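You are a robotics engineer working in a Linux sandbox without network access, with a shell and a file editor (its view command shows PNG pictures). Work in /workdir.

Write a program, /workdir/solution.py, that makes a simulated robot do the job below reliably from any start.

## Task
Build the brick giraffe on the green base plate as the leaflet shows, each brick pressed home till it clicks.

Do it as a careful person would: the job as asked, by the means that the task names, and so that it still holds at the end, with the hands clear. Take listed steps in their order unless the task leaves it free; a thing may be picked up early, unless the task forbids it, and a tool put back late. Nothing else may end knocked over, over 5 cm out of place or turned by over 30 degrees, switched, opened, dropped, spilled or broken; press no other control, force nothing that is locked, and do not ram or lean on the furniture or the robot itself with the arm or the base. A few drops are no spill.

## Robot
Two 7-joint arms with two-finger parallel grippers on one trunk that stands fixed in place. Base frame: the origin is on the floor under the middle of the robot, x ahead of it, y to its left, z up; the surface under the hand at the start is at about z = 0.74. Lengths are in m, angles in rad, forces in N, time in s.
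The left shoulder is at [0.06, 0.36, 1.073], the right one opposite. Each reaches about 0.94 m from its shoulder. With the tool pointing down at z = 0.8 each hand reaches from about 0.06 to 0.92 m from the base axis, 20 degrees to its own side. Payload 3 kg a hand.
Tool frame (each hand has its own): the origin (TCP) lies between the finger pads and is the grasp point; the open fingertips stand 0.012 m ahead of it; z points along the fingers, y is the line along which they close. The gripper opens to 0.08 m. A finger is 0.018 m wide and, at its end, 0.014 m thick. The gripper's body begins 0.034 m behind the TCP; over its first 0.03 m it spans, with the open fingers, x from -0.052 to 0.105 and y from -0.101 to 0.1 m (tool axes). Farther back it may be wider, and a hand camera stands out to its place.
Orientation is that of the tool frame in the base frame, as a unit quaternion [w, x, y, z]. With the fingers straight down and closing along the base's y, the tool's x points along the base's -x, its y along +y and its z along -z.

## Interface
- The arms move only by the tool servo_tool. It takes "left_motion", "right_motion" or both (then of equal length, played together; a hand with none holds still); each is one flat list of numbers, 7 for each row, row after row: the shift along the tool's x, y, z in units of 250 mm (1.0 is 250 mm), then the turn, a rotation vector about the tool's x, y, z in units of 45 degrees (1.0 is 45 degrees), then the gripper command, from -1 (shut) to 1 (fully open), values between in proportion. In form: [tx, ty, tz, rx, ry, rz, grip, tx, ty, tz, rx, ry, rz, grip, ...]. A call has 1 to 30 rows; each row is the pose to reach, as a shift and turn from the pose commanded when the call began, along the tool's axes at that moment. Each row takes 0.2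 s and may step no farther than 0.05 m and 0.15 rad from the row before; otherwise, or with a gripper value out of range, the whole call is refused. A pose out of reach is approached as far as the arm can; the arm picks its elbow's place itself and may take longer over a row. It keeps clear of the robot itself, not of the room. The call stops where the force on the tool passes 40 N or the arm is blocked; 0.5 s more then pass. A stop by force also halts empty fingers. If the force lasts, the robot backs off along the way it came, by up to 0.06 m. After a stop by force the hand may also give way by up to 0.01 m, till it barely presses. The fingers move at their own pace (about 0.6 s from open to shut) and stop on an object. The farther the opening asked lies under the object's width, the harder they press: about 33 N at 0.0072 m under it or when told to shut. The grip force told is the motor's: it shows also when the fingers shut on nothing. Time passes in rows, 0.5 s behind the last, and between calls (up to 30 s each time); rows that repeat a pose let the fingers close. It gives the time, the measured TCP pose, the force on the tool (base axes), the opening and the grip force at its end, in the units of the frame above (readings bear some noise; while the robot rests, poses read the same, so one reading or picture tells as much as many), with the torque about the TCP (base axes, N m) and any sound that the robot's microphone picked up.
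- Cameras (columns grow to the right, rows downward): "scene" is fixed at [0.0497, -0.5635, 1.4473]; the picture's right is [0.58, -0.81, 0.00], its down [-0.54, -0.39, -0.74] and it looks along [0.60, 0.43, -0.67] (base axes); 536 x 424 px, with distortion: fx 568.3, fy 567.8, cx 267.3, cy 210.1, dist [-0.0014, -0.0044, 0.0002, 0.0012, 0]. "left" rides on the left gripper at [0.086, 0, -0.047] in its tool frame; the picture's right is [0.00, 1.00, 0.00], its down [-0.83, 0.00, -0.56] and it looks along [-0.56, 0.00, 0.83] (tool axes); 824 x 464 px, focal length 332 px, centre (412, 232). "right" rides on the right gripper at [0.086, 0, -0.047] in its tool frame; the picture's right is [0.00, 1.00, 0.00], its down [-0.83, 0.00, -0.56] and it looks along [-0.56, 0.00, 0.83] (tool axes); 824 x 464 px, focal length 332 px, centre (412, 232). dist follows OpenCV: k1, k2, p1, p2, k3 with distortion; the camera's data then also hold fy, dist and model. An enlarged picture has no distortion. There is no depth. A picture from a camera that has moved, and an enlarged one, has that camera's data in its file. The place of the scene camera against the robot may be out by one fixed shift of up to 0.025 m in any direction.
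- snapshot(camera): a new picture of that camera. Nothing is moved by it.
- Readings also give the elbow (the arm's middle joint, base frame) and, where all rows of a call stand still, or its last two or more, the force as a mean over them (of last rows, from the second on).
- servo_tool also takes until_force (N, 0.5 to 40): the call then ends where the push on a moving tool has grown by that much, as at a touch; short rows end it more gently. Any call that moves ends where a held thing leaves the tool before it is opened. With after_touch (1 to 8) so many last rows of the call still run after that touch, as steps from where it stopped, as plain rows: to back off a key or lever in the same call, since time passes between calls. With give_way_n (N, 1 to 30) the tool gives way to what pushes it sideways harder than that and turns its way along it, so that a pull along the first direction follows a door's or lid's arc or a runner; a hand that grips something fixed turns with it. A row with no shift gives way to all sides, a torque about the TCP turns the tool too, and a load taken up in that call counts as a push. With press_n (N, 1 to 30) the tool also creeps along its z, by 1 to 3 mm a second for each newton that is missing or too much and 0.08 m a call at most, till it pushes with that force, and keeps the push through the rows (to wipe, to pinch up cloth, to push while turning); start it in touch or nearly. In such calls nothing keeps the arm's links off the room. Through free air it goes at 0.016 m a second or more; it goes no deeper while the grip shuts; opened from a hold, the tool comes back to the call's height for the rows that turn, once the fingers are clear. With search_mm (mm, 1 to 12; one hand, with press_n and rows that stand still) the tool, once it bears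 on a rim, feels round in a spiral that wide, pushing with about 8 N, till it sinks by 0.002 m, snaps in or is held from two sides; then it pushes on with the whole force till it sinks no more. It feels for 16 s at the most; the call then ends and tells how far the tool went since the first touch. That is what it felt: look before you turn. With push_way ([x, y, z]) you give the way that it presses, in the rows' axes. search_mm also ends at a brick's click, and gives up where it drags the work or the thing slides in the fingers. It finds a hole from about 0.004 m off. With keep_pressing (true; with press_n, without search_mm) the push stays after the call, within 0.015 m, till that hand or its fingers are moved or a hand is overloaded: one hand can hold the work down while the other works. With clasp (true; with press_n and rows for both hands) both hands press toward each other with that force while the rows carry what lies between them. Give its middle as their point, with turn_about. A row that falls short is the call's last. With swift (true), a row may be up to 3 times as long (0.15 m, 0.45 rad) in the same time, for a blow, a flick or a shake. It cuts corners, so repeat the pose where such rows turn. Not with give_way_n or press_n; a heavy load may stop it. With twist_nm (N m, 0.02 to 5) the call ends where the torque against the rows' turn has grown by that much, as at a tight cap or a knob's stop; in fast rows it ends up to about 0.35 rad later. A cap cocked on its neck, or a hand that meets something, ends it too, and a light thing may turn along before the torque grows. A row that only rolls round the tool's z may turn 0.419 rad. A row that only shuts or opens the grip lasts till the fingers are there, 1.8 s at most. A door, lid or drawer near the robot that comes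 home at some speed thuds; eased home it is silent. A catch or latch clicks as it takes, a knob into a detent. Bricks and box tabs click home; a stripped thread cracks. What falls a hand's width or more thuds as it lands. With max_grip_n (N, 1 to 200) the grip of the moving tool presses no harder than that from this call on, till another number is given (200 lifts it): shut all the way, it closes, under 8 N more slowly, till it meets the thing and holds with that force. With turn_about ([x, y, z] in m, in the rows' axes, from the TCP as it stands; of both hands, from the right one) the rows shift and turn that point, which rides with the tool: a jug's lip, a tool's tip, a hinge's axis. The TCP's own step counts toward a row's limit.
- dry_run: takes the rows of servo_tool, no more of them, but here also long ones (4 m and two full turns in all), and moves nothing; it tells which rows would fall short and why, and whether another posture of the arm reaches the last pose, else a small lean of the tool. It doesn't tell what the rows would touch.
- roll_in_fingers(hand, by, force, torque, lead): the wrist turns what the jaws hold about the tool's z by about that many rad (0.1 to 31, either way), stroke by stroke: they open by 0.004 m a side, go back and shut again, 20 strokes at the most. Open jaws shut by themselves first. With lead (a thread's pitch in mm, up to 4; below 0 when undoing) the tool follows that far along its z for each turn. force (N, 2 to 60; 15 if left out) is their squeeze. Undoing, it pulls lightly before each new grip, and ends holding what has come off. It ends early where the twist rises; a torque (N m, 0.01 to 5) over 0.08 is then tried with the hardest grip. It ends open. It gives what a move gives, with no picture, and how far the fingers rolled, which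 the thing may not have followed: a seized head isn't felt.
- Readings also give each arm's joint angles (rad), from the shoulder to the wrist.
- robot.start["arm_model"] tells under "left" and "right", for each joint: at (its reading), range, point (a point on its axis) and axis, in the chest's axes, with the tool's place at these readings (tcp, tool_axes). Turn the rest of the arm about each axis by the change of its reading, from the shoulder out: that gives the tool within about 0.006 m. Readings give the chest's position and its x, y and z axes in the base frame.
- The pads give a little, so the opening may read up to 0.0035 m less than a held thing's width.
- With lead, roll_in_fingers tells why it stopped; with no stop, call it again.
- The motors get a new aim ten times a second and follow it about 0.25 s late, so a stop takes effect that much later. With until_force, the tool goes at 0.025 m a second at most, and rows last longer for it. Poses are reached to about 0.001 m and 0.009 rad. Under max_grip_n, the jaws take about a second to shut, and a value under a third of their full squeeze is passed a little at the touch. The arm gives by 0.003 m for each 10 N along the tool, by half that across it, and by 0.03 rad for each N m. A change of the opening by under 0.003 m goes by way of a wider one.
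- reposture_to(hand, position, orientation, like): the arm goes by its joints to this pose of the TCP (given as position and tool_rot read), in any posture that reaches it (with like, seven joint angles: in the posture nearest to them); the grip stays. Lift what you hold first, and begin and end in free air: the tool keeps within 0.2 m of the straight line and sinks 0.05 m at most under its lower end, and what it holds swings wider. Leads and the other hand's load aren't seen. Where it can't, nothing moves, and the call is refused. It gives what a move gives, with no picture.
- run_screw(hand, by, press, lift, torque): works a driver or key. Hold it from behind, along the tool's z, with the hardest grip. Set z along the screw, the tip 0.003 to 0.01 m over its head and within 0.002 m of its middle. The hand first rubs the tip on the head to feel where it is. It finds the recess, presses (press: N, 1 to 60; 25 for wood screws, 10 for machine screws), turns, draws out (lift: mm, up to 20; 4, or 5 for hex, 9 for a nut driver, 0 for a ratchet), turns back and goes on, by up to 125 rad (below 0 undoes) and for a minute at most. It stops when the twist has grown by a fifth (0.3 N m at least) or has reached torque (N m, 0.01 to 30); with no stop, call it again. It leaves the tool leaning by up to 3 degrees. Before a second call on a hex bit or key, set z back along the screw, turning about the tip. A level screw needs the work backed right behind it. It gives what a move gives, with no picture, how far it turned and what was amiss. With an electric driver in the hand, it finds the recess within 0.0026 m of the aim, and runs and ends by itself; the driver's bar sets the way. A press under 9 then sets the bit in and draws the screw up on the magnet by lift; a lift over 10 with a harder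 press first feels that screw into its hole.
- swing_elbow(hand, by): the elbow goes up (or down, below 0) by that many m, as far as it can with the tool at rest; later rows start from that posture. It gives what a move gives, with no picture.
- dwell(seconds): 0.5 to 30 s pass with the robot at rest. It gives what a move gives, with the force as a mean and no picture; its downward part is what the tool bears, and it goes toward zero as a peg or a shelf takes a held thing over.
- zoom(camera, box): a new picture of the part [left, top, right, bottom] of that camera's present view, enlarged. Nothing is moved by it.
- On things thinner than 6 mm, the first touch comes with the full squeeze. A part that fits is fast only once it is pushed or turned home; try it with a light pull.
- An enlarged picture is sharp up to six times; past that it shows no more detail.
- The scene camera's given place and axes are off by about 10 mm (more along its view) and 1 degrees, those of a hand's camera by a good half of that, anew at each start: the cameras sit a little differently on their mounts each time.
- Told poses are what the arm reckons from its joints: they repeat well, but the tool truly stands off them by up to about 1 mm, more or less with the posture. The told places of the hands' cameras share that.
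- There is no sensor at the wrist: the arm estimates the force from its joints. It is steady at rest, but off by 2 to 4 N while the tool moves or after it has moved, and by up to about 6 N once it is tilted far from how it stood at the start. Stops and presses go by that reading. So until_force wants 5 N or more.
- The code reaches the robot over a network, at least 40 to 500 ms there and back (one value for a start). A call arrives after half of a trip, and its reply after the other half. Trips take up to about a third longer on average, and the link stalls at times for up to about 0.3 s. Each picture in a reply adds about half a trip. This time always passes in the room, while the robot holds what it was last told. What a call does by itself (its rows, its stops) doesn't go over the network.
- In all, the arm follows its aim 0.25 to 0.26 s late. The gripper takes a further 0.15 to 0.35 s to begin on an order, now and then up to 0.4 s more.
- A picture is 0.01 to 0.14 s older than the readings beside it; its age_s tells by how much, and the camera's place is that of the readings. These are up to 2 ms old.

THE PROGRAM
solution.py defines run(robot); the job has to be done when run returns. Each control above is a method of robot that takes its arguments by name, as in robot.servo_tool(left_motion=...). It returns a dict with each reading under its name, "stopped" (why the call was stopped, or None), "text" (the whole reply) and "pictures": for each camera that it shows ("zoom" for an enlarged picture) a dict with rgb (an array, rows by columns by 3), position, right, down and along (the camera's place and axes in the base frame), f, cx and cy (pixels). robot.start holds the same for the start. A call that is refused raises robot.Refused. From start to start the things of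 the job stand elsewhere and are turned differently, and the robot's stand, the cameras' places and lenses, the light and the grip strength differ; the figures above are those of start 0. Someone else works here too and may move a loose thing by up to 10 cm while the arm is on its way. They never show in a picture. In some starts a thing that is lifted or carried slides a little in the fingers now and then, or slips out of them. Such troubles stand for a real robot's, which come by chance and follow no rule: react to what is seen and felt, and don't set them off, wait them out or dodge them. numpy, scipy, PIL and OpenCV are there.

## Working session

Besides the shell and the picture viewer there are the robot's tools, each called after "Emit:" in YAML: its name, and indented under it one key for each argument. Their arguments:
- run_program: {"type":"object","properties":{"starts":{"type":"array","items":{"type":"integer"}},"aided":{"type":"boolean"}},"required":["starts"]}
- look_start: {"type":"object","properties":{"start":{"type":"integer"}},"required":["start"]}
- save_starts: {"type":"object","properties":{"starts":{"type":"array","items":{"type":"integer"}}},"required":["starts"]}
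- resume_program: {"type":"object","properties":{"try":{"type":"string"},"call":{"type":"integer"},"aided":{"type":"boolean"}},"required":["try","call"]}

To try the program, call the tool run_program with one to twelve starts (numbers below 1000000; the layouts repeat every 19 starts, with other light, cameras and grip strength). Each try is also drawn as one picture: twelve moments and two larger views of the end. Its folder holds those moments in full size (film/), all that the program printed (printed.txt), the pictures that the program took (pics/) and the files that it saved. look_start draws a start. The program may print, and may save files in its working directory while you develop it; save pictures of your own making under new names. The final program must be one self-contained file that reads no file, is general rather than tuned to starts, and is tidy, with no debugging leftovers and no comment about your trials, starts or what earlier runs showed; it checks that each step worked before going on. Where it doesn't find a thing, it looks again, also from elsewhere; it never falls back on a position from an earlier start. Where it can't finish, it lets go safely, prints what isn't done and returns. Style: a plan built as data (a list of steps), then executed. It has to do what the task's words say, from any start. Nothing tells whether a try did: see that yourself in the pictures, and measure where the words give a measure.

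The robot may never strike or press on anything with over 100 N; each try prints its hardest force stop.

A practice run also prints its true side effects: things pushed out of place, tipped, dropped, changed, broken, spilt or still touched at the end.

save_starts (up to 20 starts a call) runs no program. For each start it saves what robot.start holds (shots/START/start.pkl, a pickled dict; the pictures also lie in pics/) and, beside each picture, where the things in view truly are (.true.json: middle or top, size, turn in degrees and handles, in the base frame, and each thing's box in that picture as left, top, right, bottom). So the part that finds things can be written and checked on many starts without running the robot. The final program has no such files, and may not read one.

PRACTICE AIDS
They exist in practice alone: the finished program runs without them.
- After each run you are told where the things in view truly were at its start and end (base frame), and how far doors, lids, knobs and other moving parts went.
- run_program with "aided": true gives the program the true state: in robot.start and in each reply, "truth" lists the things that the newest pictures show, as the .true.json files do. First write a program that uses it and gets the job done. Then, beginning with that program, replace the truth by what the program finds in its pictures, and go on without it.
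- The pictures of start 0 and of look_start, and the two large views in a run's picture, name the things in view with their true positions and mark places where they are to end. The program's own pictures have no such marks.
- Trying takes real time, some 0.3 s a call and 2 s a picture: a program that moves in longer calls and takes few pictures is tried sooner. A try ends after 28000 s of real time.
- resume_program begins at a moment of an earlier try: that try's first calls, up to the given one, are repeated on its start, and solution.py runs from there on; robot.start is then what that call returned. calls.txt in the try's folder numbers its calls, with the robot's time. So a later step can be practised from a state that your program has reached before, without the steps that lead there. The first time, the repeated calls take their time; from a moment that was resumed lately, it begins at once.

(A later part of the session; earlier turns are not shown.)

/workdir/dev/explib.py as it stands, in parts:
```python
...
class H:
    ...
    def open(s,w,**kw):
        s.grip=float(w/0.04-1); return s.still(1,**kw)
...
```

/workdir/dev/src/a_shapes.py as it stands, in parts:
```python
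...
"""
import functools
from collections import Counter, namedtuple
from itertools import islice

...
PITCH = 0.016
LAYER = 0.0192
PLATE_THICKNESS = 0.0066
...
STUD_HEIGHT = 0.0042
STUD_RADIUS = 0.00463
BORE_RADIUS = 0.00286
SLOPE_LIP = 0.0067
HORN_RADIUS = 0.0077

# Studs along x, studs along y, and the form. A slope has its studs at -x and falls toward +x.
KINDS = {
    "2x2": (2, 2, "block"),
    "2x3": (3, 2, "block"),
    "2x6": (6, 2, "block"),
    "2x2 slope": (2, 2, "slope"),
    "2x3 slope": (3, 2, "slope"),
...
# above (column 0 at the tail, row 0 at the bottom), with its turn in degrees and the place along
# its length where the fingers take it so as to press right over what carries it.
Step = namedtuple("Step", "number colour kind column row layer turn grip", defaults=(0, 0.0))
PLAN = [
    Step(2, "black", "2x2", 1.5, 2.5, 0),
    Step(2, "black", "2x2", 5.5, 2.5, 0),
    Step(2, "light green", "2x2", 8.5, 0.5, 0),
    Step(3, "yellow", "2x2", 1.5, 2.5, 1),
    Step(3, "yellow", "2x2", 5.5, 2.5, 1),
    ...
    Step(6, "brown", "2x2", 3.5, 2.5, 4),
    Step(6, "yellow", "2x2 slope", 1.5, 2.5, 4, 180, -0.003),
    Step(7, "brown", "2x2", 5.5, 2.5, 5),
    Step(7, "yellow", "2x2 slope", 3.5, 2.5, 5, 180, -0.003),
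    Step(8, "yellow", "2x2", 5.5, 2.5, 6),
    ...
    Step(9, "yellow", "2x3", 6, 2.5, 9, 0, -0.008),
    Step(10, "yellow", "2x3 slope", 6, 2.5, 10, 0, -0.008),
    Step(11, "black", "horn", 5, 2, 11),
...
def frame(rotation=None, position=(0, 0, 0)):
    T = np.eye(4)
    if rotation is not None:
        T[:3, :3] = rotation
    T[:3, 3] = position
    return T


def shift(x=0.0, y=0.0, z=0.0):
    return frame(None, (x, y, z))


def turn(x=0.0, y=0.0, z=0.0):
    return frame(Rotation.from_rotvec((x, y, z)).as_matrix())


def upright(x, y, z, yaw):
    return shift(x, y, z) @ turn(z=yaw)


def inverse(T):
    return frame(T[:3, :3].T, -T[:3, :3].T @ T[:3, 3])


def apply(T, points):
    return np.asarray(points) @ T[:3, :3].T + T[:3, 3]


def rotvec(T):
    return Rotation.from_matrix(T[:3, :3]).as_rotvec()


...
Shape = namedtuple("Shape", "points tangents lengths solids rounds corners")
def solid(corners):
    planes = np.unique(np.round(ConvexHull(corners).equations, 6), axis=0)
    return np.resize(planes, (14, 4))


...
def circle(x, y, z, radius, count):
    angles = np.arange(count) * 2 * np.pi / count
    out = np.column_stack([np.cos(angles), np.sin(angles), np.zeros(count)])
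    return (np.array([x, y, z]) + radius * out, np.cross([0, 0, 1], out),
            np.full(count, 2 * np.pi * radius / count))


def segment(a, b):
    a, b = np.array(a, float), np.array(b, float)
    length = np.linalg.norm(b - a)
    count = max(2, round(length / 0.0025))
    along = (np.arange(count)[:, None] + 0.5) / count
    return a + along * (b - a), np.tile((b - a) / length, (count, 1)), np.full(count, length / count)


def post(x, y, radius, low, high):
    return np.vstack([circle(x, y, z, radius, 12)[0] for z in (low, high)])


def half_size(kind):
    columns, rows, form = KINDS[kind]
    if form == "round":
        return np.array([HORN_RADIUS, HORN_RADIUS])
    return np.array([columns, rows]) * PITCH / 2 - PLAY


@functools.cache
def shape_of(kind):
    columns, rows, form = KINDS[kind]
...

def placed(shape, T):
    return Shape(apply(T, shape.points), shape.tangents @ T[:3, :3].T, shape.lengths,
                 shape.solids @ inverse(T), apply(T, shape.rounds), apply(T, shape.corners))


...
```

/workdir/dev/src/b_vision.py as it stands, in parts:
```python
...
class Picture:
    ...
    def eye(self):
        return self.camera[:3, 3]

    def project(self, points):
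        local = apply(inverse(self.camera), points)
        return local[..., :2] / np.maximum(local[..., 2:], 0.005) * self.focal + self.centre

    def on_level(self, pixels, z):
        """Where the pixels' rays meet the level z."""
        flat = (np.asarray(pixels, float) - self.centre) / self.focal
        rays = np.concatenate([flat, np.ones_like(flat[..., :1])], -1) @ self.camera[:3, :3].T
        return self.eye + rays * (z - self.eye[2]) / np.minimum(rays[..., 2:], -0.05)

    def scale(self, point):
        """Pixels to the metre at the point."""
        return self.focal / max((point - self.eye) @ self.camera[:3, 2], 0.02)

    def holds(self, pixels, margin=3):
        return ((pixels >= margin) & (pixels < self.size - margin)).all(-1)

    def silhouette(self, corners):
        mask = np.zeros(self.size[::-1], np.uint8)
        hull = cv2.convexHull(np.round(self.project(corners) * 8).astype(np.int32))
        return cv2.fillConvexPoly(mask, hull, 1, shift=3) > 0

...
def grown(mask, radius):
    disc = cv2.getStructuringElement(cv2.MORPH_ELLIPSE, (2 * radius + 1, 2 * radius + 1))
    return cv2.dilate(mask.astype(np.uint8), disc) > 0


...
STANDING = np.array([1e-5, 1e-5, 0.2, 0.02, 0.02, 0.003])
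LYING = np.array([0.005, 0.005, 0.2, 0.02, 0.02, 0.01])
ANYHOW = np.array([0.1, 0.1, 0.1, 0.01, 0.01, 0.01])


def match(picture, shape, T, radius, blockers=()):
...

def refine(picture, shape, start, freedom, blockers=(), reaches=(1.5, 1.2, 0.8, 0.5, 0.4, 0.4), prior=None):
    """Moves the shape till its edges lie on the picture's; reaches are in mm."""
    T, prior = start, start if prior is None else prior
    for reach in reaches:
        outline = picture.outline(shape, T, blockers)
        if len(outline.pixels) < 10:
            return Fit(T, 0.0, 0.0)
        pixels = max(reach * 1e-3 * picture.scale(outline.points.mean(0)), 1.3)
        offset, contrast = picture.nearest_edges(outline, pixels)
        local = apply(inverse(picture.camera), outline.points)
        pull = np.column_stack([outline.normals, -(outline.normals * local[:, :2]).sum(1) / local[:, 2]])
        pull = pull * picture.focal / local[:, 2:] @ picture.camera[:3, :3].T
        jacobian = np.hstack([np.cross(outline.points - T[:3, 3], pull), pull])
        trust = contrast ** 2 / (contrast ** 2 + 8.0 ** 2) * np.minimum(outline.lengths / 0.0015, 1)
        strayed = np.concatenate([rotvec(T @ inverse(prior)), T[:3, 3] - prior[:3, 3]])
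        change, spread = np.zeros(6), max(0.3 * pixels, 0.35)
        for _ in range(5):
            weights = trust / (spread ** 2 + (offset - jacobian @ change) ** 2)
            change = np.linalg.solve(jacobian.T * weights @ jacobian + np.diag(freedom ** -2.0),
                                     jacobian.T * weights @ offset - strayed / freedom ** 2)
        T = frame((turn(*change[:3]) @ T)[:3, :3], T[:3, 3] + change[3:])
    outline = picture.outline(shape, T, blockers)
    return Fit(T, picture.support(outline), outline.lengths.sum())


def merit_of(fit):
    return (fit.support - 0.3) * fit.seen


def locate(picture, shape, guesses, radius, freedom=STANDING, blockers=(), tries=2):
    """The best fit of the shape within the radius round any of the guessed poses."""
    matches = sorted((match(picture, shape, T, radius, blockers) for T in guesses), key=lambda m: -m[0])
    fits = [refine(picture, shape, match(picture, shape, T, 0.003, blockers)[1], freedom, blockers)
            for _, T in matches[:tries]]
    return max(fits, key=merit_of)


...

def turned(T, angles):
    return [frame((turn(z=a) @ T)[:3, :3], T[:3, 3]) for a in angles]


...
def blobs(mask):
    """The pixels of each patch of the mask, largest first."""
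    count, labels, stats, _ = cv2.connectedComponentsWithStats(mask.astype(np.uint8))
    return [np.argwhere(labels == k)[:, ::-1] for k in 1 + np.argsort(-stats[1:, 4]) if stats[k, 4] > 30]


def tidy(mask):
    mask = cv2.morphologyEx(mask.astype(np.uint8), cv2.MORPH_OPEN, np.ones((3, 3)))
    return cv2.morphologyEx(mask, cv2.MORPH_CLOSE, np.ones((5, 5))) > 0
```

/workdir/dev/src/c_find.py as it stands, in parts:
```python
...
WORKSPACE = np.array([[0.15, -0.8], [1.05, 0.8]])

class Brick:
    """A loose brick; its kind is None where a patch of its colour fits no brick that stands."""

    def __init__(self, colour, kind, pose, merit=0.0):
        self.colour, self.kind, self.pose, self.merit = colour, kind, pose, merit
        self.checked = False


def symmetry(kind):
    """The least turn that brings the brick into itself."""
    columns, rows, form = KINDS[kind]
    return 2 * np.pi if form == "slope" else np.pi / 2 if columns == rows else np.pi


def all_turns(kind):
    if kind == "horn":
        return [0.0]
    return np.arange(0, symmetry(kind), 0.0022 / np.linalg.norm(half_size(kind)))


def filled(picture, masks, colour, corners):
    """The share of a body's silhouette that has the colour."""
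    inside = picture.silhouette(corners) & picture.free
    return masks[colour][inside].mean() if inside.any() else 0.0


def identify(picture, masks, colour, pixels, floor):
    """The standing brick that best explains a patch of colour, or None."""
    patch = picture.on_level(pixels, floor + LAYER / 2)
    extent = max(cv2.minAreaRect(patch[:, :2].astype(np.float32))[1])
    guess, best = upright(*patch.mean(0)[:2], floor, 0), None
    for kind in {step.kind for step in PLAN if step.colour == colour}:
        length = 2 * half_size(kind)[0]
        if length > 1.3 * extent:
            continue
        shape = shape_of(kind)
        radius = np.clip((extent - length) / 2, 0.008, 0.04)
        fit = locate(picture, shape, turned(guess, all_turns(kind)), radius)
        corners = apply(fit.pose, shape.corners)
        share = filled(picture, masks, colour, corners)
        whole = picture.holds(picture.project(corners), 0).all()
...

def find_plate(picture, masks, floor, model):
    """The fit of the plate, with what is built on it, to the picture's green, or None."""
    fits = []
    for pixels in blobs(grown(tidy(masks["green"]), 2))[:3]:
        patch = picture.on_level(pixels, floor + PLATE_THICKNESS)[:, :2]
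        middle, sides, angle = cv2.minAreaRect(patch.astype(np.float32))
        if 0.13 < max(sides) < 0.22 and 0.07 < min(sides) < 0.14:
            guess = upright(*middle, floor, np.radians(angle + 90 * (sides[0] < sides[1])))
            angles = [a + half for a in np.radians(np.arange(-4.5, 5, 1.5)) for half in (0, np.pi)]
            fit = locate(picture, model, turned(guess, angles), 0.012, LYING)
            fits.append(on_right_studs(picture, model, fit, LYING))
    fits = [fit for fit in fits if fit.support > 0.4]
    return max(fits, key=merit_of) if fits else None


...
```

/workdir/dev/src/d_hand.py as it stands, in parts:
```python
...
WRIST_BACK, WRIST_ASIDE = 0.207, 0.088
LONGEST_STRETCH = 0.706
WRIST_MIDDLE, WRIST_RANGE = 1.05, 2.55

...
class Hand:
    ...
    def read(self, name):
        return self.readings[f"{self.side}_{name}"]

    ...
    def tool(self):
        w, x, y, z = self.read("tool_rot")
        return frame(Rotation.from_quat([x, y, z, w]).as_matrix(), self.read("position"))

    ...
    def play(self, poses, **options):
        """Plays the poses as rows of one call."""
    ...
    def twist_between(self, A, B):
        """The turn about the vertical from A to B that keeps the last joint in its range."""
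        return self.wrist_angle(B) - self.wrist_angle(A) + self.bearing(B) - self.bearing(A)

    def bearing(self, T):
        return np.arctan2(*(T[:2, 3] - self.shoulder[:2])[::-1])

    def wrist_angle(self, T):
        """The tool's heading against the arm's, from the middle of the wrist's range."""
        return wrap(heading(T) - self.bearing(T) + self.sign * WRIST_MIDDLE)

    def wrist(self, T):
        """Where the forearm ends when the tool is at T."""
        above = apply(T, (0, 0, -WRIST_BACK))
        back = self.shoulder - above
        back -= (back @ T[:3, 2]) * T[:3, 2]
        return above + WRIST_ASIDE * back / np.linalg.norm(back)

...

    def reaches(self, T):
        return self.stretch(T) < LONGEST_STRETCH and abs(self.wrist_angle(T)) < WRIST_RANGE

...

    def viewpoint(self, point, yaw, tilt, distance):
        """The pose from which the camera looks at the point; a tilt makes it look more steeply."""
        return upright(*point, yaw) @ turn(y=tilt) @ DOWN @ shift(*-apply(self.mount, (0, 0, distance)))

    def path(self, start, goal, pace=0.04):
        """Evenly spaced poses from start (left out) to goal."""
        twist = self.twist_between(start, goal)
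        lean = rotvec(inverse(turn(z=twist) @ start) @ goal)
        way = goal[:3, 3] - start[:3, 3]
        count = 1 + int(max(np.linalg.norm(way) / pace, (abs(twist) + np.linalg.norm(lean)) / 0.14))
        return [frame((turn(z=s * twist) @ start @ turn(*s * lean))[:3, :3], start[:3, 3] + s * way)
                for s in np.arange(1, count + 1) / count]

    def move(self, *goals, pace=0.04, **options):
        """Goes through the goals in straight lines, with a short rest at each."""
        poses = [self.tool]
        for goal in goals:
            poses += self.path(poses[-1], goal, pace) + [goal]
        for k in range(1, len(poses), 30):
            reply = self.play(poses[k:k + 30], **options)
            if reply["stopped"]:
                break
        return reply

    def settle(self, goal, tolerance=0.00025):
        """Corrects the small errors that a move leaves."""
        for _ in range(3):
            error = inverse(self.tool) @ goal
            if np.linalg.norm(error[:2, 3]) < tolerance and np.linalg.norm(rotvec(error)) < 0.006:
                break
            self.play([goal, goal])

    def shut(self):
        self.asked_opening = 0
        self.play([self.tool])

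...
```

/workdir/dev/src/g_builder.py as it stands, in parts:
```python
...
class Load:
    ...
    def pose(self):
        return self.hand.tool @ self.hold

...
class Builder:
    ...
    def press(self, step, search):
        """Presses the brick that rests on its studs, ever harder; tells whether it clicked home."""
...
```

```bash
cd /workdir; cp -r dev/src dev/src_v1; python3 - <<'EOF'
import re
def sub(path,old,new,count=1):
    s=open(path).read()
    assert s.count(old)>=1,(path,old[:60])
    open(path,'w').write(s.replace(old,new,count))
A='dev/src/a_shapes.py'
sub(A,'''HORN_RADIUS = 0.0077
''','''HORN_RADIUS, HORN_CHAMFER = 0.0078, 0.0004
WALL = 0.003
TUBE_RADII = (0.0046, 0.0062)
''')
sub(A,'1.5, 2.5, 4, 180, -0.003)','1.5, 2.5, 4, 180)')
sub(A,'3.5, 2.5, 5, 180, -0.003)','3.5, 2.5, 5, 180)')
sub(A,'"2x3 slope", 6, 2.5, 10, 0, -0.008)','"2x3 slope", 6, 2.5, 10)')
sub(A,'length where the fingers take it so as to press right over what carries it.','length where the fingers take it so as to press amid the studs that it covers.')
s=open(A).read()
i,j=s.index('@functools.cache\ndef shape_of'),s.index('def placed(')
s=s[:i]+'''def underside(kind):
    """The edges of a brick's hollow."""
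    columns, _, form = KINDS[kind]
    if form == "round":
        return [circle(0, 0, 0, STUD_RADIUS, 12)]
    mouth = np.array([(-1, -1, 0), (1, -1, 0), (1, 1, 0), (-1, 1, 0)]) * np.r_[half_size(kind) - WALL, 0]
    return ([segment(p, q) for p, q in zip(mouth, np.roll(mouth, 1, 0))]
            + [circle((k - columns / 2) * PITCH, 0, 0, radius, 14) for k in range(1, columns) for radius in TUBE_RADII])


@functools.cache
def shape_of(kind):
    columns, rows, form = KINDS[kind]
    a, b = half_size(kind)
    top, edges = (PLATE_THICKNESS, []) if kind == "plate" else (LAYER, underside(kind))
    chamfer = HORN_CHAMFER if form == "round" else 0
    if form == "round":
        edges += [circle(0, 0, z, r, 36) for z, r in ((chamfer, a), (top - chamfer, a), (top, a - chamfer))]
        bodies = [post(0, 0, a, 0, top - chamfer)]
    else:
        side = [(-a, 0), (a, 0), (a, top), (-a, top)]
        if form == "slope":
            side[2:3] = [(a, SLOPE_LIP), (PITCH - a, top)]
        edges += [segment((x, -b, z), (x, b, z)) for x, z in side]
        edges += [segment((p[0], y, p[1]), (q[0], y, q[1]))
                  for p, q in zip(side, side[1:] + side[:1]) for y in (-b, b)]
        bodies = [np.array([(x, y, z) for x, z in side for y in (-b, b)])]
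    for column in range(1 if form == "slope" else columns):
        for row in range(rows):
            x, y = (column - (columns - 1) / 2) * PITCH, (row - (rows - 1) / 2) * PITCH
            edges += [circle(x, y, top, STUD_RADIUS, 12), circle(x, y, top + STUD_HEIGHT - chamfer, STUD_RADIUS, 12),
                      circle(x, y, top + STUD_HEIGHT, BORE_RADIUS, 10)]
            bodies.append(post(x, y, STUD_RADIUS, top, top + STUD_HEIGHT - chamfer))
    corners = np.vstack(bodies)
    return Shape(*(np.concatenate(part) for part in zip(*edges)), np.array([solid(c) for c in bodies]),
                 np.zeros((1 if form == "round" else 0, 3)), corners[ConvexHull(corners).vertices])


def centre_of(kind):
    """About where a brick's weight lies."""
    if KINDS[kind][2] == "slope":
        return np.array([-0.15 * half_size(kind)[0], 0, 0.48 * LAYER])
    return np.array([0, 0, 0.57 * LAYER])


def resting(kind, attitude):
    """The pose of a brick so turned that has its centre over the origin and touches the level 0."""
    x, y, _ = apply(attitude, centre_of(kind))
    return shift(-x, -y, -apply(attitude, shape_of(kind).corners)[:, 2].min()) @ attitude


@functools.cache
def fallen_poses(kind):
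    """The ways in which a brick can lie other than upright."""
    columns, rows, form = KINDS[kind]
    if form == "slope":
        run = 2 * half_size(kind)[0] - PITCH / 2 - STUD_RADIUS
        incline = np.arctan2(LAYER + STUD_HEIGHT - SLOPE_LIP, run)
        turns = [turn(x=np.pi / 2), turn(x=-np.pi / 2), turn(y=-np.pi / 2), turn(y=np.pi - incline)]
    else:
        turns = [turn(x=np.pi / 2), turn(y=np.pi)] + (columns != rows) * [turn(y=np.pi / 2)]
    return [resting(kind, attitude) for attitude in turns]


'''+s[j:]
open(A,'w').write(s)

B='dev/src/b_vision.py'
sub(B,'''    T, prior = start, start if prior is None else prior
''','''    T, stiffness = start, np.diag(freedom ** -2.0)
    if shape is shape_of("horn"):
        stiffness[:3, :3] += 1e8 * np.outer(T[:3, 2], T[:3, 2])
''')
sub(B,', prior=None):','):')
sub(B,'rotvec(T @ inverse(prior)), T[:3, 3] - prior[:3, 3]','rotvec(T @ inverse(start)), T[:3, 3] - start[:3, 3]')
sub(B,'''jacobian + np.diag(freedom ** -2.0),
                                     jacobian.T * weights @ offset - strayed / freedom ** 2)''','''jacobian + stiffness,
                                     jacobian.T * weights @ offset - stiffness @ strayed)''')
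sub(B,'''def turned(T, angles):''','''def with_lean(picture, kind, fit, blockers=()):
    """The fit of a brick, or a clearly better one in which it leans, as on an edge."""
    if fit.support > CONVINCING:
        return fit
    centre = shift(*apply(fit.pose, centre_of(kind)))
    guesses = [centre @ turn(lean * np.cos(a), lean * np.sin(a)) @ inverse(centre) @ fit.pose
               for lean, count in ((0, 1), (0.17, 6), (0.35, 12)) for a in np.arange(count) * 2 * np.pi / count]
    leaning = locate(picture, shape_of(kind), guesses, 0.008, ANYHOW, blockers, tries=4)
    return leaning if leaning.support > fit.support + 0.08 else fit


def turned(T, angles):''')
sub(B,'''ANYHOW = np.array([0.1, 0.1, 0.1, 0.01, 0.01, 0.01])
''','''ANYHOW = np.array([0.1, 0.1, 0.1, 0.01, 0.01, 0.01])
CONVINCING = 0.7
''')

C='dev/src/c_find.py'
s=open(C).read()
i,j=s.index('class Brick:'),s.index('def find_plate(')
s=s[:i]+'''class Brick:
    """A loose brick; its kind is None where a patch of its colour fits no brick."""

    def __init__(self, colour, kind, pose, merit=0.0):
        self.colour, self.kind, self.pose, self.merit = colour, kind, pose, merit
        self.checked = False

    @property
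    def stands(self):
        return self.pose[2, 2] > 0.88

    @property
    def centre(self):
        return apply(self.pose, centre_of(self.kind or "2x2"))

    @property
    def corners(self):
        return apply(self.pose, shape_of(self.kind).corners)


def symmetry(kind):
    """The least turn about its studs' axis that brings the brick into itself."""
    columns, rows, form = KINDS[kind]
    return 2 * np.pi if form == "slope" else np.pi / 2 if columns == rows else np.pi


def all_turns(kind, rest):
    """The turns about the vertical that it takes to try a brick that rests so."""
    if abs(rest[2, 2]) < 0.99:
        return np.arange(0, 2 * np.pi, 0.0022 / np.linalg.norm(np.r_[half_size(kind), 0.008]))
    return [0.0] if kind == "horn" else np.arange(0, symmetry(kind), 0.0022 / np.linalg.norm(half_size(kind)))


def fills(picture, mask, pixels, kind, pose):
    """Whether the whole brick lies in the picture, has the mask's colour and is not dwarfed by the patch."""
    corners = apply(pose, shape_of(kind).corners)
    inside = picture.silhouette(corners) & picture.free
    return (picture.holds(picture.project(corners), 0).all() and inside.any() and mask[inside].mean() > 0.4
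            and (kind != "horn" or inside.sum() > 0.4 * len(pixels)))


def patch_fits(picture, pixels, kind, rests, floors, blockers):
    """The best fit of a brick to a patch for each way to rest on each floor."""
    shape = shape_of(kind)
    for floor, rest in product(floors, rests):
        patch = picture.on_level(pixels, floor + apply(rest, centre_of(kind))[2])
        extent = max(cv2.minAreaRect(patch[:, :2].astype(np.float32))[1])
        length = np.ptp(apply(rest, shape.corners)[:, :2], axis=0).max()
        if length < 1.3 * extent:
            guesses = [upright(*patch.mean(0)[:2], floor, a) @ rest for a in all_turns(kind, rest)]
            radius = np.clip((extent - length) / 2, 0.008 * min(len(floors), 2), 0.04)
            yield kind, locate(picture, shape, guesses, radius, STANDING, blockers)


def identify(picture, mask, colour, pixels, floors, blockers, closely):
    """The brick that best explains a patch, or None; a close look also allows for fallen ones."""
    def plausible(fits):
        return sorted((f for f in fits if fills(picture, mask, pixels, f[0], f[1].pose)), key=lambda f: -merit_of(f[1]))

    def in_doubt(fits):
        return closely and not (fits and fits[0][1].support > CONVINCING)

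    kinds = {step.kind for step in PLAN if step.colour == colour}
    fits = plausible(f for kind in kinds for f in patch_fits(picture, pixels, kind, [np.eye(4)], floors, blockers))
    if in_doubt(fits):
        fits = plausible(fits + [f for kind in kinds
                                 for f in patch_fits(picture, pixels, kind, fallen_poses(kind), floors, blockers)])
    if in_doubt(fits):
        fits = plausible((kind, with_lean(picture, kind, fit, blockers)) for kind, fit in fits[:4])
    return next((Brick(colour, kind, fit.pose, merit_of(fit)) for kind, fit in fits if fit.support > 0.45), None)


def find_bricks(picture, masks, floors_at, model, focus):
    """All bricks, and other patches of their colours, that the picture shows from steeply above.
    floors_at gives the heights on which a brick at a pixel may rest, model the corners of each brick
    that is built in, and focus the point to look at closely, if any."""
    hidden = np.any([picture.silhouette(c) for c in model] + [np.zeros_like(picture.free)], 0)
    hidden = grown(hidden, 1 + round(0.003 * picture.scale(model[-1][0]))) if model else hidden
    blockers, found = [solid(c)[None] for c in model], []
    for colour in {step.colour for step in PLAN}:
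        waiting = blobs(tidy(masks[colour] & ~hidden))
        while waiting:
            pixels = waiting.pop()
            floors = floors_at(picture, pixels.mean(0))
            middle = picture.on_level(pixels.mean(0), floors[0] + LAYER / 2)
            offset = middle - picture.eye
            area = len(pixels) / picture.scale(middle) ** 2
            least = 0.00012 if colour == "black" else 0.0004
            if (not least < area < 0.009 or np.linalg.norm(offset[:2]) > -1.1 * offset[2]
                    or (middle[:2] < WORKSPACE[0]).any() or (middle[:2] > WORKSPACE[1]).any()):
                continue
            closely = focus is not None and (np.linalg.norm(pixels - picture.project(focus), axis=1).min()
                                             < 0.035 * picture.scale(focus))
            brick = identify(picture, masks[colour], colour, pixels, floors, blockers, closely)
            if brick is None:
                if picture.holds(pixels, 2).all():
                    spot = picture.on_level(pixels.mean(0), floors[-1] + LAYER / 2)
                    found.append(Brick(colour, None, shift(*spot[:2], floors[-1])))
                continue
            found.append(brick)
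            rest = np.zeros_like(hidden)
            rest[pixels[:, 1], pixels[:, 0]] = True
            rest &= ~grown(picture.silhouette(brick.corners), 2)
            if rest.sum() < 0.9 * len(pixels):
                waiting += blobs(tidy(rest))
    return found


'''+s[j:]
open(C,'w').write(s)
sub(A,'from itertools import islice','from itertools import islice, product')

D='dev/src/d_hand.py'
sub(D,'''LONGEST_STRETCH = 0.706
''','''LONGEST_STRETCH, NEAREST_WRIST, REACH_RESERVE = 0.71, 0.217, 0.004
''')
s=open(D).read()
i,j=s.index('    def reaches(self'),s.index('    def viewpoint(')
s=s[:i]+'''    def out_of_reach(self, T, reserve=0.0):
        """How much too far from the shoulder the pose lies; below 0 where it is too near."""
        arm = self.wrist(T) - self.shoulder
        return (max(np.linalg.norm(arm) - LONGEST_STRETCH + reserve, 0)
                - max(NEAREST_WRIST + reserve - np.linalg.norm(arm[:2]), 0))

    def reaches(self, T):
        outward = T[:3, 2] @ turn(z=self.bearing(T))[:3, 0]
        return abs(self.wrist_angle(T)) < WRIST_RANGE and outward < 0.7 and not self.out_of_reach(T, REACH_RESERVE)

    def within_reach(self, T):
        """The pose, shifted toward the shoulder or away from it as far as it takes to reach it."""
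        for _ in range(4):
            if excess := self.out_of_reach(T):
                T = shift(*-excess * turn(z=self.bearing(T))[:3, 0]) @ T
        return T

'''+s[j:]
i,j=s.index('    def path(self'),s.index('    def move(self')
s=s[:i]+'''    def path(self, start, goal, pace=0.04):
        """Evenly spaced poses from start (left out) to goal, on a line that bends to stay in reach."""
        twist = self.twist_between(start, goal)
        lean = rotvec(inverse(turn(z=twist) @ start) @ goal)
        way = goal[:3, 3] - start[:3, 3]
        least = 1 + int(max(np.linalg.norm(way) / pace, (abs(twist) + np.linalg.norm(lean)) / 0.14))
        for count in range(least, 2 * least + 2):
            poses = [self.within_reach(frame((turn(z=s * twist) @ start @ turn(*s * lean))[:3, :3], start[:3, 3] + s * way))
                     for s in np.arange(1, count + 1) / count]
            if np.linalg.norm(np.diff([T[:3, 3] for T in (start, *poses)], axis=0), axis=1).max() < 0.046:
                break
        return poses

'''+s[j:]
i,j=s.index('    def settle(self'),s.index('    def shut(self')
s=s[:i]+'''    def raise_elbow(self):
        """Brings the elbow back over the arm's line, from which it wanders as the wrist turns."""
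        aside = (self.read("elbow") - self.shoulder) @ turn(z=self.bearing(self.tool))[:3, 1]
        if abs(aside) > 0.075:
            with contextlib.suppress(self.robot.Refused):
                self.readings.update(self.robot.swing_elbow(hand=self.side, by=0.3))

'''+s[j:]
s=s.replace('Goes through the goals in straight lines, with a short rest at each.','Goes through the goals, with a short rest at each.')
s=s.replace('''    def shut(self):''','''    def press(self, force):
        """Presses straight down with the force."""
        return self.play([self.tool] * 8, press_n=force, push_way=[float(v) for v in -self.tool[2, :3]])

    def shut(self):''')
open(D,'w').write(s)
sub(A,'import functools\n','import contextlib\nimport functools\n')
EOF
```

```text
(no output)
```

```bash
cd /workdir; ls; ls dev dev/src dev/src_v1; wc -l dev/src/*.py; cat dev/mk.sh; cat dev/src/a_shapes.py
```

```text
dev
pics
runs
shots
solution.py
start0
dev:
cal.pkl
calzoom.png
dbg.py
exp2.py
exp3.py
exp4.py
exp5.py
explib.py
geo0.py
hoverz.png
lib.py
m1.png
m2.png
mk.sh
mont.py
o2.txt
simplan.py
src
src_v1
t1.py
t10.py
t11.py
t12.py
t13.py
t14.py
t15.py
t2.py
t3.py
t4.py
t5.py
t6.py
t7.py
t8.py
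t9.py
top.py
tr.sh
v.py

dev/src:
a_shapes.py
b_vision.py
c_find.py
d_hand.py
e_scene.py
f_planner.py
g_builder.py

dev/src_v1:
a_shapes.py
b_vision.py
c_find.py
d_hand.py
e_scene.py
f_planner.py
g_builder.py
  276 dev/src/a_shapes.py
  255 dev/src/b_vision.py
  186 dev/src/c_find.py
  170 dev/src/d_hand.py
  159 dev/src/e_scene.py
  153 dev/src/f_planner.py
  324 dev/src/g_builder.py
 1523 total
#!/bin/bash
cd /workdir
if [ "$1" = final ]; then cat dev/src/*.py > solution.py; else cat dev/src/*.py dev/dbg.py $1 > solution.py; fi
python3 -c "import ast;ast.parse(open('solution.py').read())" && wc -l solution.py
"""Builds the leaflet's brick giraffe on the green base plate.

The hand cameras are calibrated on the plate's studs, every brick is found by fitting its edges to
the pictures, and the plan (a list of steps) is carried out brick by brick: look, grip, measure the
brick in the hand against the model built so far, press it home, and check that it sits.
"""
import contextlib
import functools
from collections import Counter, namedtuple
from itertools import islice, product

import cv2
import numpy as np
from scipy.optimize import least_squares
from scipy.spatial import ConvexHull, cKDTree
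from scipy.spatial.transform import Rotation

# ---------------------------------------------------------------------------------- the bricks

PITCH = 0.016
LAYER = 0.0192
PLATE_THICKNESS = 0.0066
PLAY = 0.00025
STUD_HEIGHT = 0.0042
STUD_RADIUS = 0.00463
BORE_RADIUS = 0.00286
SLOPE_LIP = 0.0067
HORN_RADIUS, HORN_CHAMFER = 0.0078, 0.0004
WALL = 0.003
TUBE_RADII = (0.0046, 0.0062)

# Studs along x, studs along y, and the form. A slope has its studs at -x and falls toward +x.
KINDS = {
    "2x2": (2, 2, "block"),
    "2x3": (3, 2, "block"),
    "2x6": (6, 2, "block"),
    "2x2 slope": (2, 2, "slope"),
    "2x3 slope": (3, 2, "slope"),
    "horn": (1, 1, "round"),
    "plate": (10, 6, "block"),
}

# ------------------------------------------------------------------------------------ the plan

# The leaflet's step, the brick, and its middle in the columns, rows and layers of the view from
# above (column 0 at the tail, row 0 at the bottom), with its turn in degrees and the place along
# its length where the fingers take it so as to press amid the studs that it covers.
Step = namedtuple("Step", "number colour kind column row layer turn grip", defaults=(0, 0.0))
PLAN = [
    Step(2, "black", "2x2", 1.5, 2.5, 0),
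    Step(2, "black", "2x2", 5.5, 2.5, 0),
    Step(2, "light green", "2x2", 8.5, 0.5, 0),
    Step(3, "yellow", "2x2", 1.5, 2.5, 1),
    Step(3, "yellow", "2x2", 5.5, 2.5, 1),
    Step(4, "yellow", "2x2", 1.5, 2.5, 2),
    Step(4, "yellow", "2x2", 5.5, 2.5, 2),
    Step(5, "yellow", "2x6", 3.5, 2.5, 3),
    Step(6, "yellow", "2x2", 5.5, 2.5, 4),
    Step(6, "brown", "2x2", 3.5, 2.5, 4),
    Step(6, "yellow", "2x2 slope", 1.5, 2.5, 4, 180),
    Step(7, "brown", "2x2", 5.5, 2.5, 5),
    Step(7, "yellow", "2x2 slope", 3.5, 2.5, 5, 180),
    Step(8, "yellow", "2x2", 5.5, 2.5, 6),
    Step(8, "brown", "2x2", 5.5, 2.5, 7),
    Step(9, "yellow", "2x2", 5.5, 2.5, 8),
    Step(9, "yellow", "2x3", 6, 2.5, 9, 0, -0.008),
    Step(10, "yellow", "2x3 slope", 6, 2.5, 10),
    Step(11, "black", "horn", 5, 2, 11),
    Step(11, "black", "horn", 5, 3, 11),
]

# --------------------------------------------------------------------- poses (4 x 4 matrices)


def frame(rotation=None, position=(0, 0, 0)):
    T = np.eye(4)
    if rotation is not None:
        T[:3, :3] = rotation
    T[:3, 3] = position
    return T


def shift(x=0.0, y=0.0, z=0.0):
    return frame(None, (x, y, z))


def turn(x=0.0, y=0.0, z=0.0):
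    return frame(Rotation.from_rotvec((x, y, z)).as_matrix())


def upright(x, y, z, yaw):
    return shift(x, y, z) @ turn(z=yaw)


def inverse(T):
    return frame(T[:3, :3].T, -T[:3, :3].T @ T[:3, 3])


def apply(T, points):
    return np.asarray(points) @ T[:3, :3].T + T[:3, 3]


def rotvec(T):
    return Rotation.from_matrix(T[:3, :3]).as_rotvec()


def heading(T):
    """The turn about the vertical, read from the y axis so that a pitch does not matter."""
    return np.arctan2(-T[0, 1], T[1, 1])


def wrap(angle):
    return (angle + np.pi) % (2 * np.pi) - np.pi


def gap(A, B):
    """The level distance between two poses."""
    return np.linalg.norm(A[:2, 3] - B[:2, 3])


def seat(step):
    """The pose of a step's brick (the middle of its foot) in the plate's frame."""
    return upright((step.column - 4.5) * PITCH, (step.row - 2.5) * PITCH,
                   PLATE_THICKNESS + step.layer * LAYER, np.radians(step.turn))


# -------------------------------------------------------------------------------------- shapes

# Edge samples (points, tangents, the length each stands for), convex solids as sets of planes,
# the feet of round bodies, whose outline depends on the view, and the corners of the hull.
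Shape = namedtuple("Shape", "points tangents lengths solids rounds corners")


def solid(corners):
    planes = np.unique(np.round(ConvexHull(corners).equations, 6), axis=0)
    return np.resize(planes, (14, 4))


def box_corners(xs, ys, zs):
    return np.array([(x, y, z) for x in xs for y in ys for z in zs], float)


def circle(x, y, z, radius, count):
    angles = np.arange(count) * 2 * np.pi / count
    out = np.column_stack([np.cos(angles), np.sin(angles), np.zeros(count)])
    return (np.array([x, y, z]) + radius * out, np.cross([0, 0, 1], out),
            np.full(count, 2 * np.pi * radius / count))


def segment(a, b):
    a, b = np.array(a, float), np.array(b, float)
    length = np.linalg.norm(b - a)
    count = max(2, round(length / 0.0025))
    along = (np.arange(count)[:, None] + 0.5) / count
    return a + along * (b - a), np.tile((b - a) / length, (count, 1)), np.full(count, length / count)


def post(x, y, radius, low, high):
    return np.vstack([circle(x, y, z, radius, 12)[0] for z in (low, high)])


def half_size(kind):
    columns, rows, form = KINDS[kind]
    if form == "round":
        return np.array([HORN_RADIUS, HORN_RADIUS])
    return np.array([columns, rows]) * PITCH / 2 - PLAY


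def underside(kind):
    """The edges of a brick's hollow."""
    columns, _, form = KINDS[kind]
    if form == "round":
        return [circle(0, 0, 0, STUD_RADIUS, 12)]
    mouth = np.array([(-1, -1, 0), (1, -1, 0), (1, 1, 0), (-1, 1, 0)]) * np.r_[half_size(kind) - WALL, 0]
    return ([segment(p, q) for p, q in zip(mouth, np.roll(mouth, 1, 0))]
            + [circle((k - columns / 2) * PITCH, 0, 0, radius, 14) for k in range(1, columns) for radius in TUBE_RADII])


@functools.cache
def shape_of(kind):
    columns, rows, form = KINDS[kind]
    a, b = half_size(kind)
    top, edges = (PLATE_THICKNESS, []) if kind == "plate" else (LAYER, underside(kind))
    chamfer = HORN_CHAMFER if form == "round" else 0
    if form == "round":
        edges += [circle(0, 0, z, r, 36) for z, r in ((chamfer, a), (top - chamfer, a), (top, a - chamfer))]
        bodies = [post(0, 0, a, 0, top - chamfer)]
    else:
        side = [(-a, 0), (a, 0), (a, top), (-a, top)]
        if form == "slope":
            side[2:3] = [(a, SLOPE_LIP), (PITCH - a, top)]
        edges += [segment((x, -b, z), (x, b, z)) for x, z in side]
        edges += [segment((p[0], y, p[1]), (q[0], y, q[1]))
                  for p, q in zip(side, side[1:] + side[:1]) for y in (-b, b)]
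        bodies = [np.array([(x, y, z) for x, z in side for y in (-b, b)])]
    for column in range(1 if form == "slope" else columns):
        for row in range(rows):
            x, y = (column - (columns - 1) / 2) * PITCH, (row - (rows - 1) / 2) * PITCH
            edges += [circle(x, y, top, STUD_RADIUS, 12), circle(x, y, top + STUD_HEIGHT - chamfer, STUD_RADIUS, 12),
                      circle(x, y, top + STUD_HEIGHT, BORE_RADIUS, 10)]
            bodies.append(post(x, y, STUD_RADIUS, top, top + STUD_HEIGHT - chamfer))
    corners = np.vstack(bodies)
    return Shape(*(np.concatenate(part) for part in zip(*edges)), np.array([solid(c) for c in bodies]),
                 np.zeros((1 if form == "round" else 0, 3)), corners[ConvexHull(corners).vertices])


def centre_of(kind):
    """About where a brick's weight lies."""
    if KINDS[kind][2] == "slope":
        return np.array([-0.15 * half_size(kind)[0], 0, 0.48 * LAYER])
    return np.array([0, 0, 0.57 * LAYER])


def resting(kind, attitude):
    """The pose of a brick so turned that has its centre over the origin and touches the level 0."""
    x, y, _ = apply(attitude, centre_of(kind))
    return shift(-x, -y, -apply(attitude, shape_of(kind).corners)[:, 2].min()) @ attitude


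@functools.cache
def fallen_poses(kind):
    """The ways in which a brick can lie other than upright."""
    columns, rows, form = KINDS[kind]
    if form == "slope":
        run = 2 * half_size(kind)[0] - PITCH / 2 - STUD_RADIUS
        incline = np.arctan2(LAYER + STUD_HEIGHT - SLOPE_LIP, run)
        turns = [turn(x=np.pi / 2), turn(x=-np.pi / 2), turn(y=-np.pi / 2), turn(y=np.pi - incline)]
    else:
        turns = [turn(x=np.pi / 2), turn(y=np.pi)] + (columns != rows) * [turn(y=np.pi / 2)]
    return [resting(kind, attitude) for attitude in turns]


def placed(shape, T):
    return Shape(apply(T, shape.points), shape.tangents @ T[:3, :3].T, shape.lengths,
                 shape.solids @ inverse(T), apply(T, shape.rounds), apply(T, shape.corners))


def joined(shapes):
    return Shape(*(np.concatenate(part) for part in zip(*shapes)))


@functools.cache
def model_after(count):
    """The plate with the first count bricks of the plan on it."""
    return joined([shape_of("plate")] + [placed(shape_of(s.kind), seat(s)) for s in PLAN[:count]])


def part_near(shape, point, radius):
    """The shape with only those of its edges that lie near the point."""
    near = np.linalg.norm(shape.points - point, axis=1) < radius
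    return shape._replace(points=shape.points[near], tangents=shape.tangents[near],
                          lengths=shape.lengths[near])


def finger_corners(opening):
    """The tip and the shank of both fingers, in the tool's frame."""
    inner, parts = opening / 2, []
    for side in (-1, 1):
        parts.append(box_corners((-0.0098, 0.0098), side * (inner + np.array([0, 0.0148])), (-0.008, 0.0125)))
        parts.append(np.vstack([
            box_corners((-0.0105, 0.0105), side * (inner + np.array([0, 0.018])), (-0.006,)),
            box_corners((-0.012, 0.012), side * (inner + np.array([0, 0.036])), (-0.04,))]))
    return parts


def unblocked(points, eye, solids):
    """Which of the points no solid hides from the eye."""
    planes = solids.reshape(-1, 4).astype(np.float32)
    height = points.astype(np.float32) @ planes[:, :3].T + (planes[:, 3] + np.float32(1.5e-4))
    rate = (eye - points).astype(np.float32) @ planes[:, :3].T
    rate[rate == 0] = 1e-9
    crossing = (-height / rate).reshape(len(points), *solids.shape[:2])
    entering = rate.reshape(crossing.shape) < 0
    return ~(np.where(entering, crossing, 0).max(2) < np.where(entering, 1, crossing).min(2)).any(1)
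```

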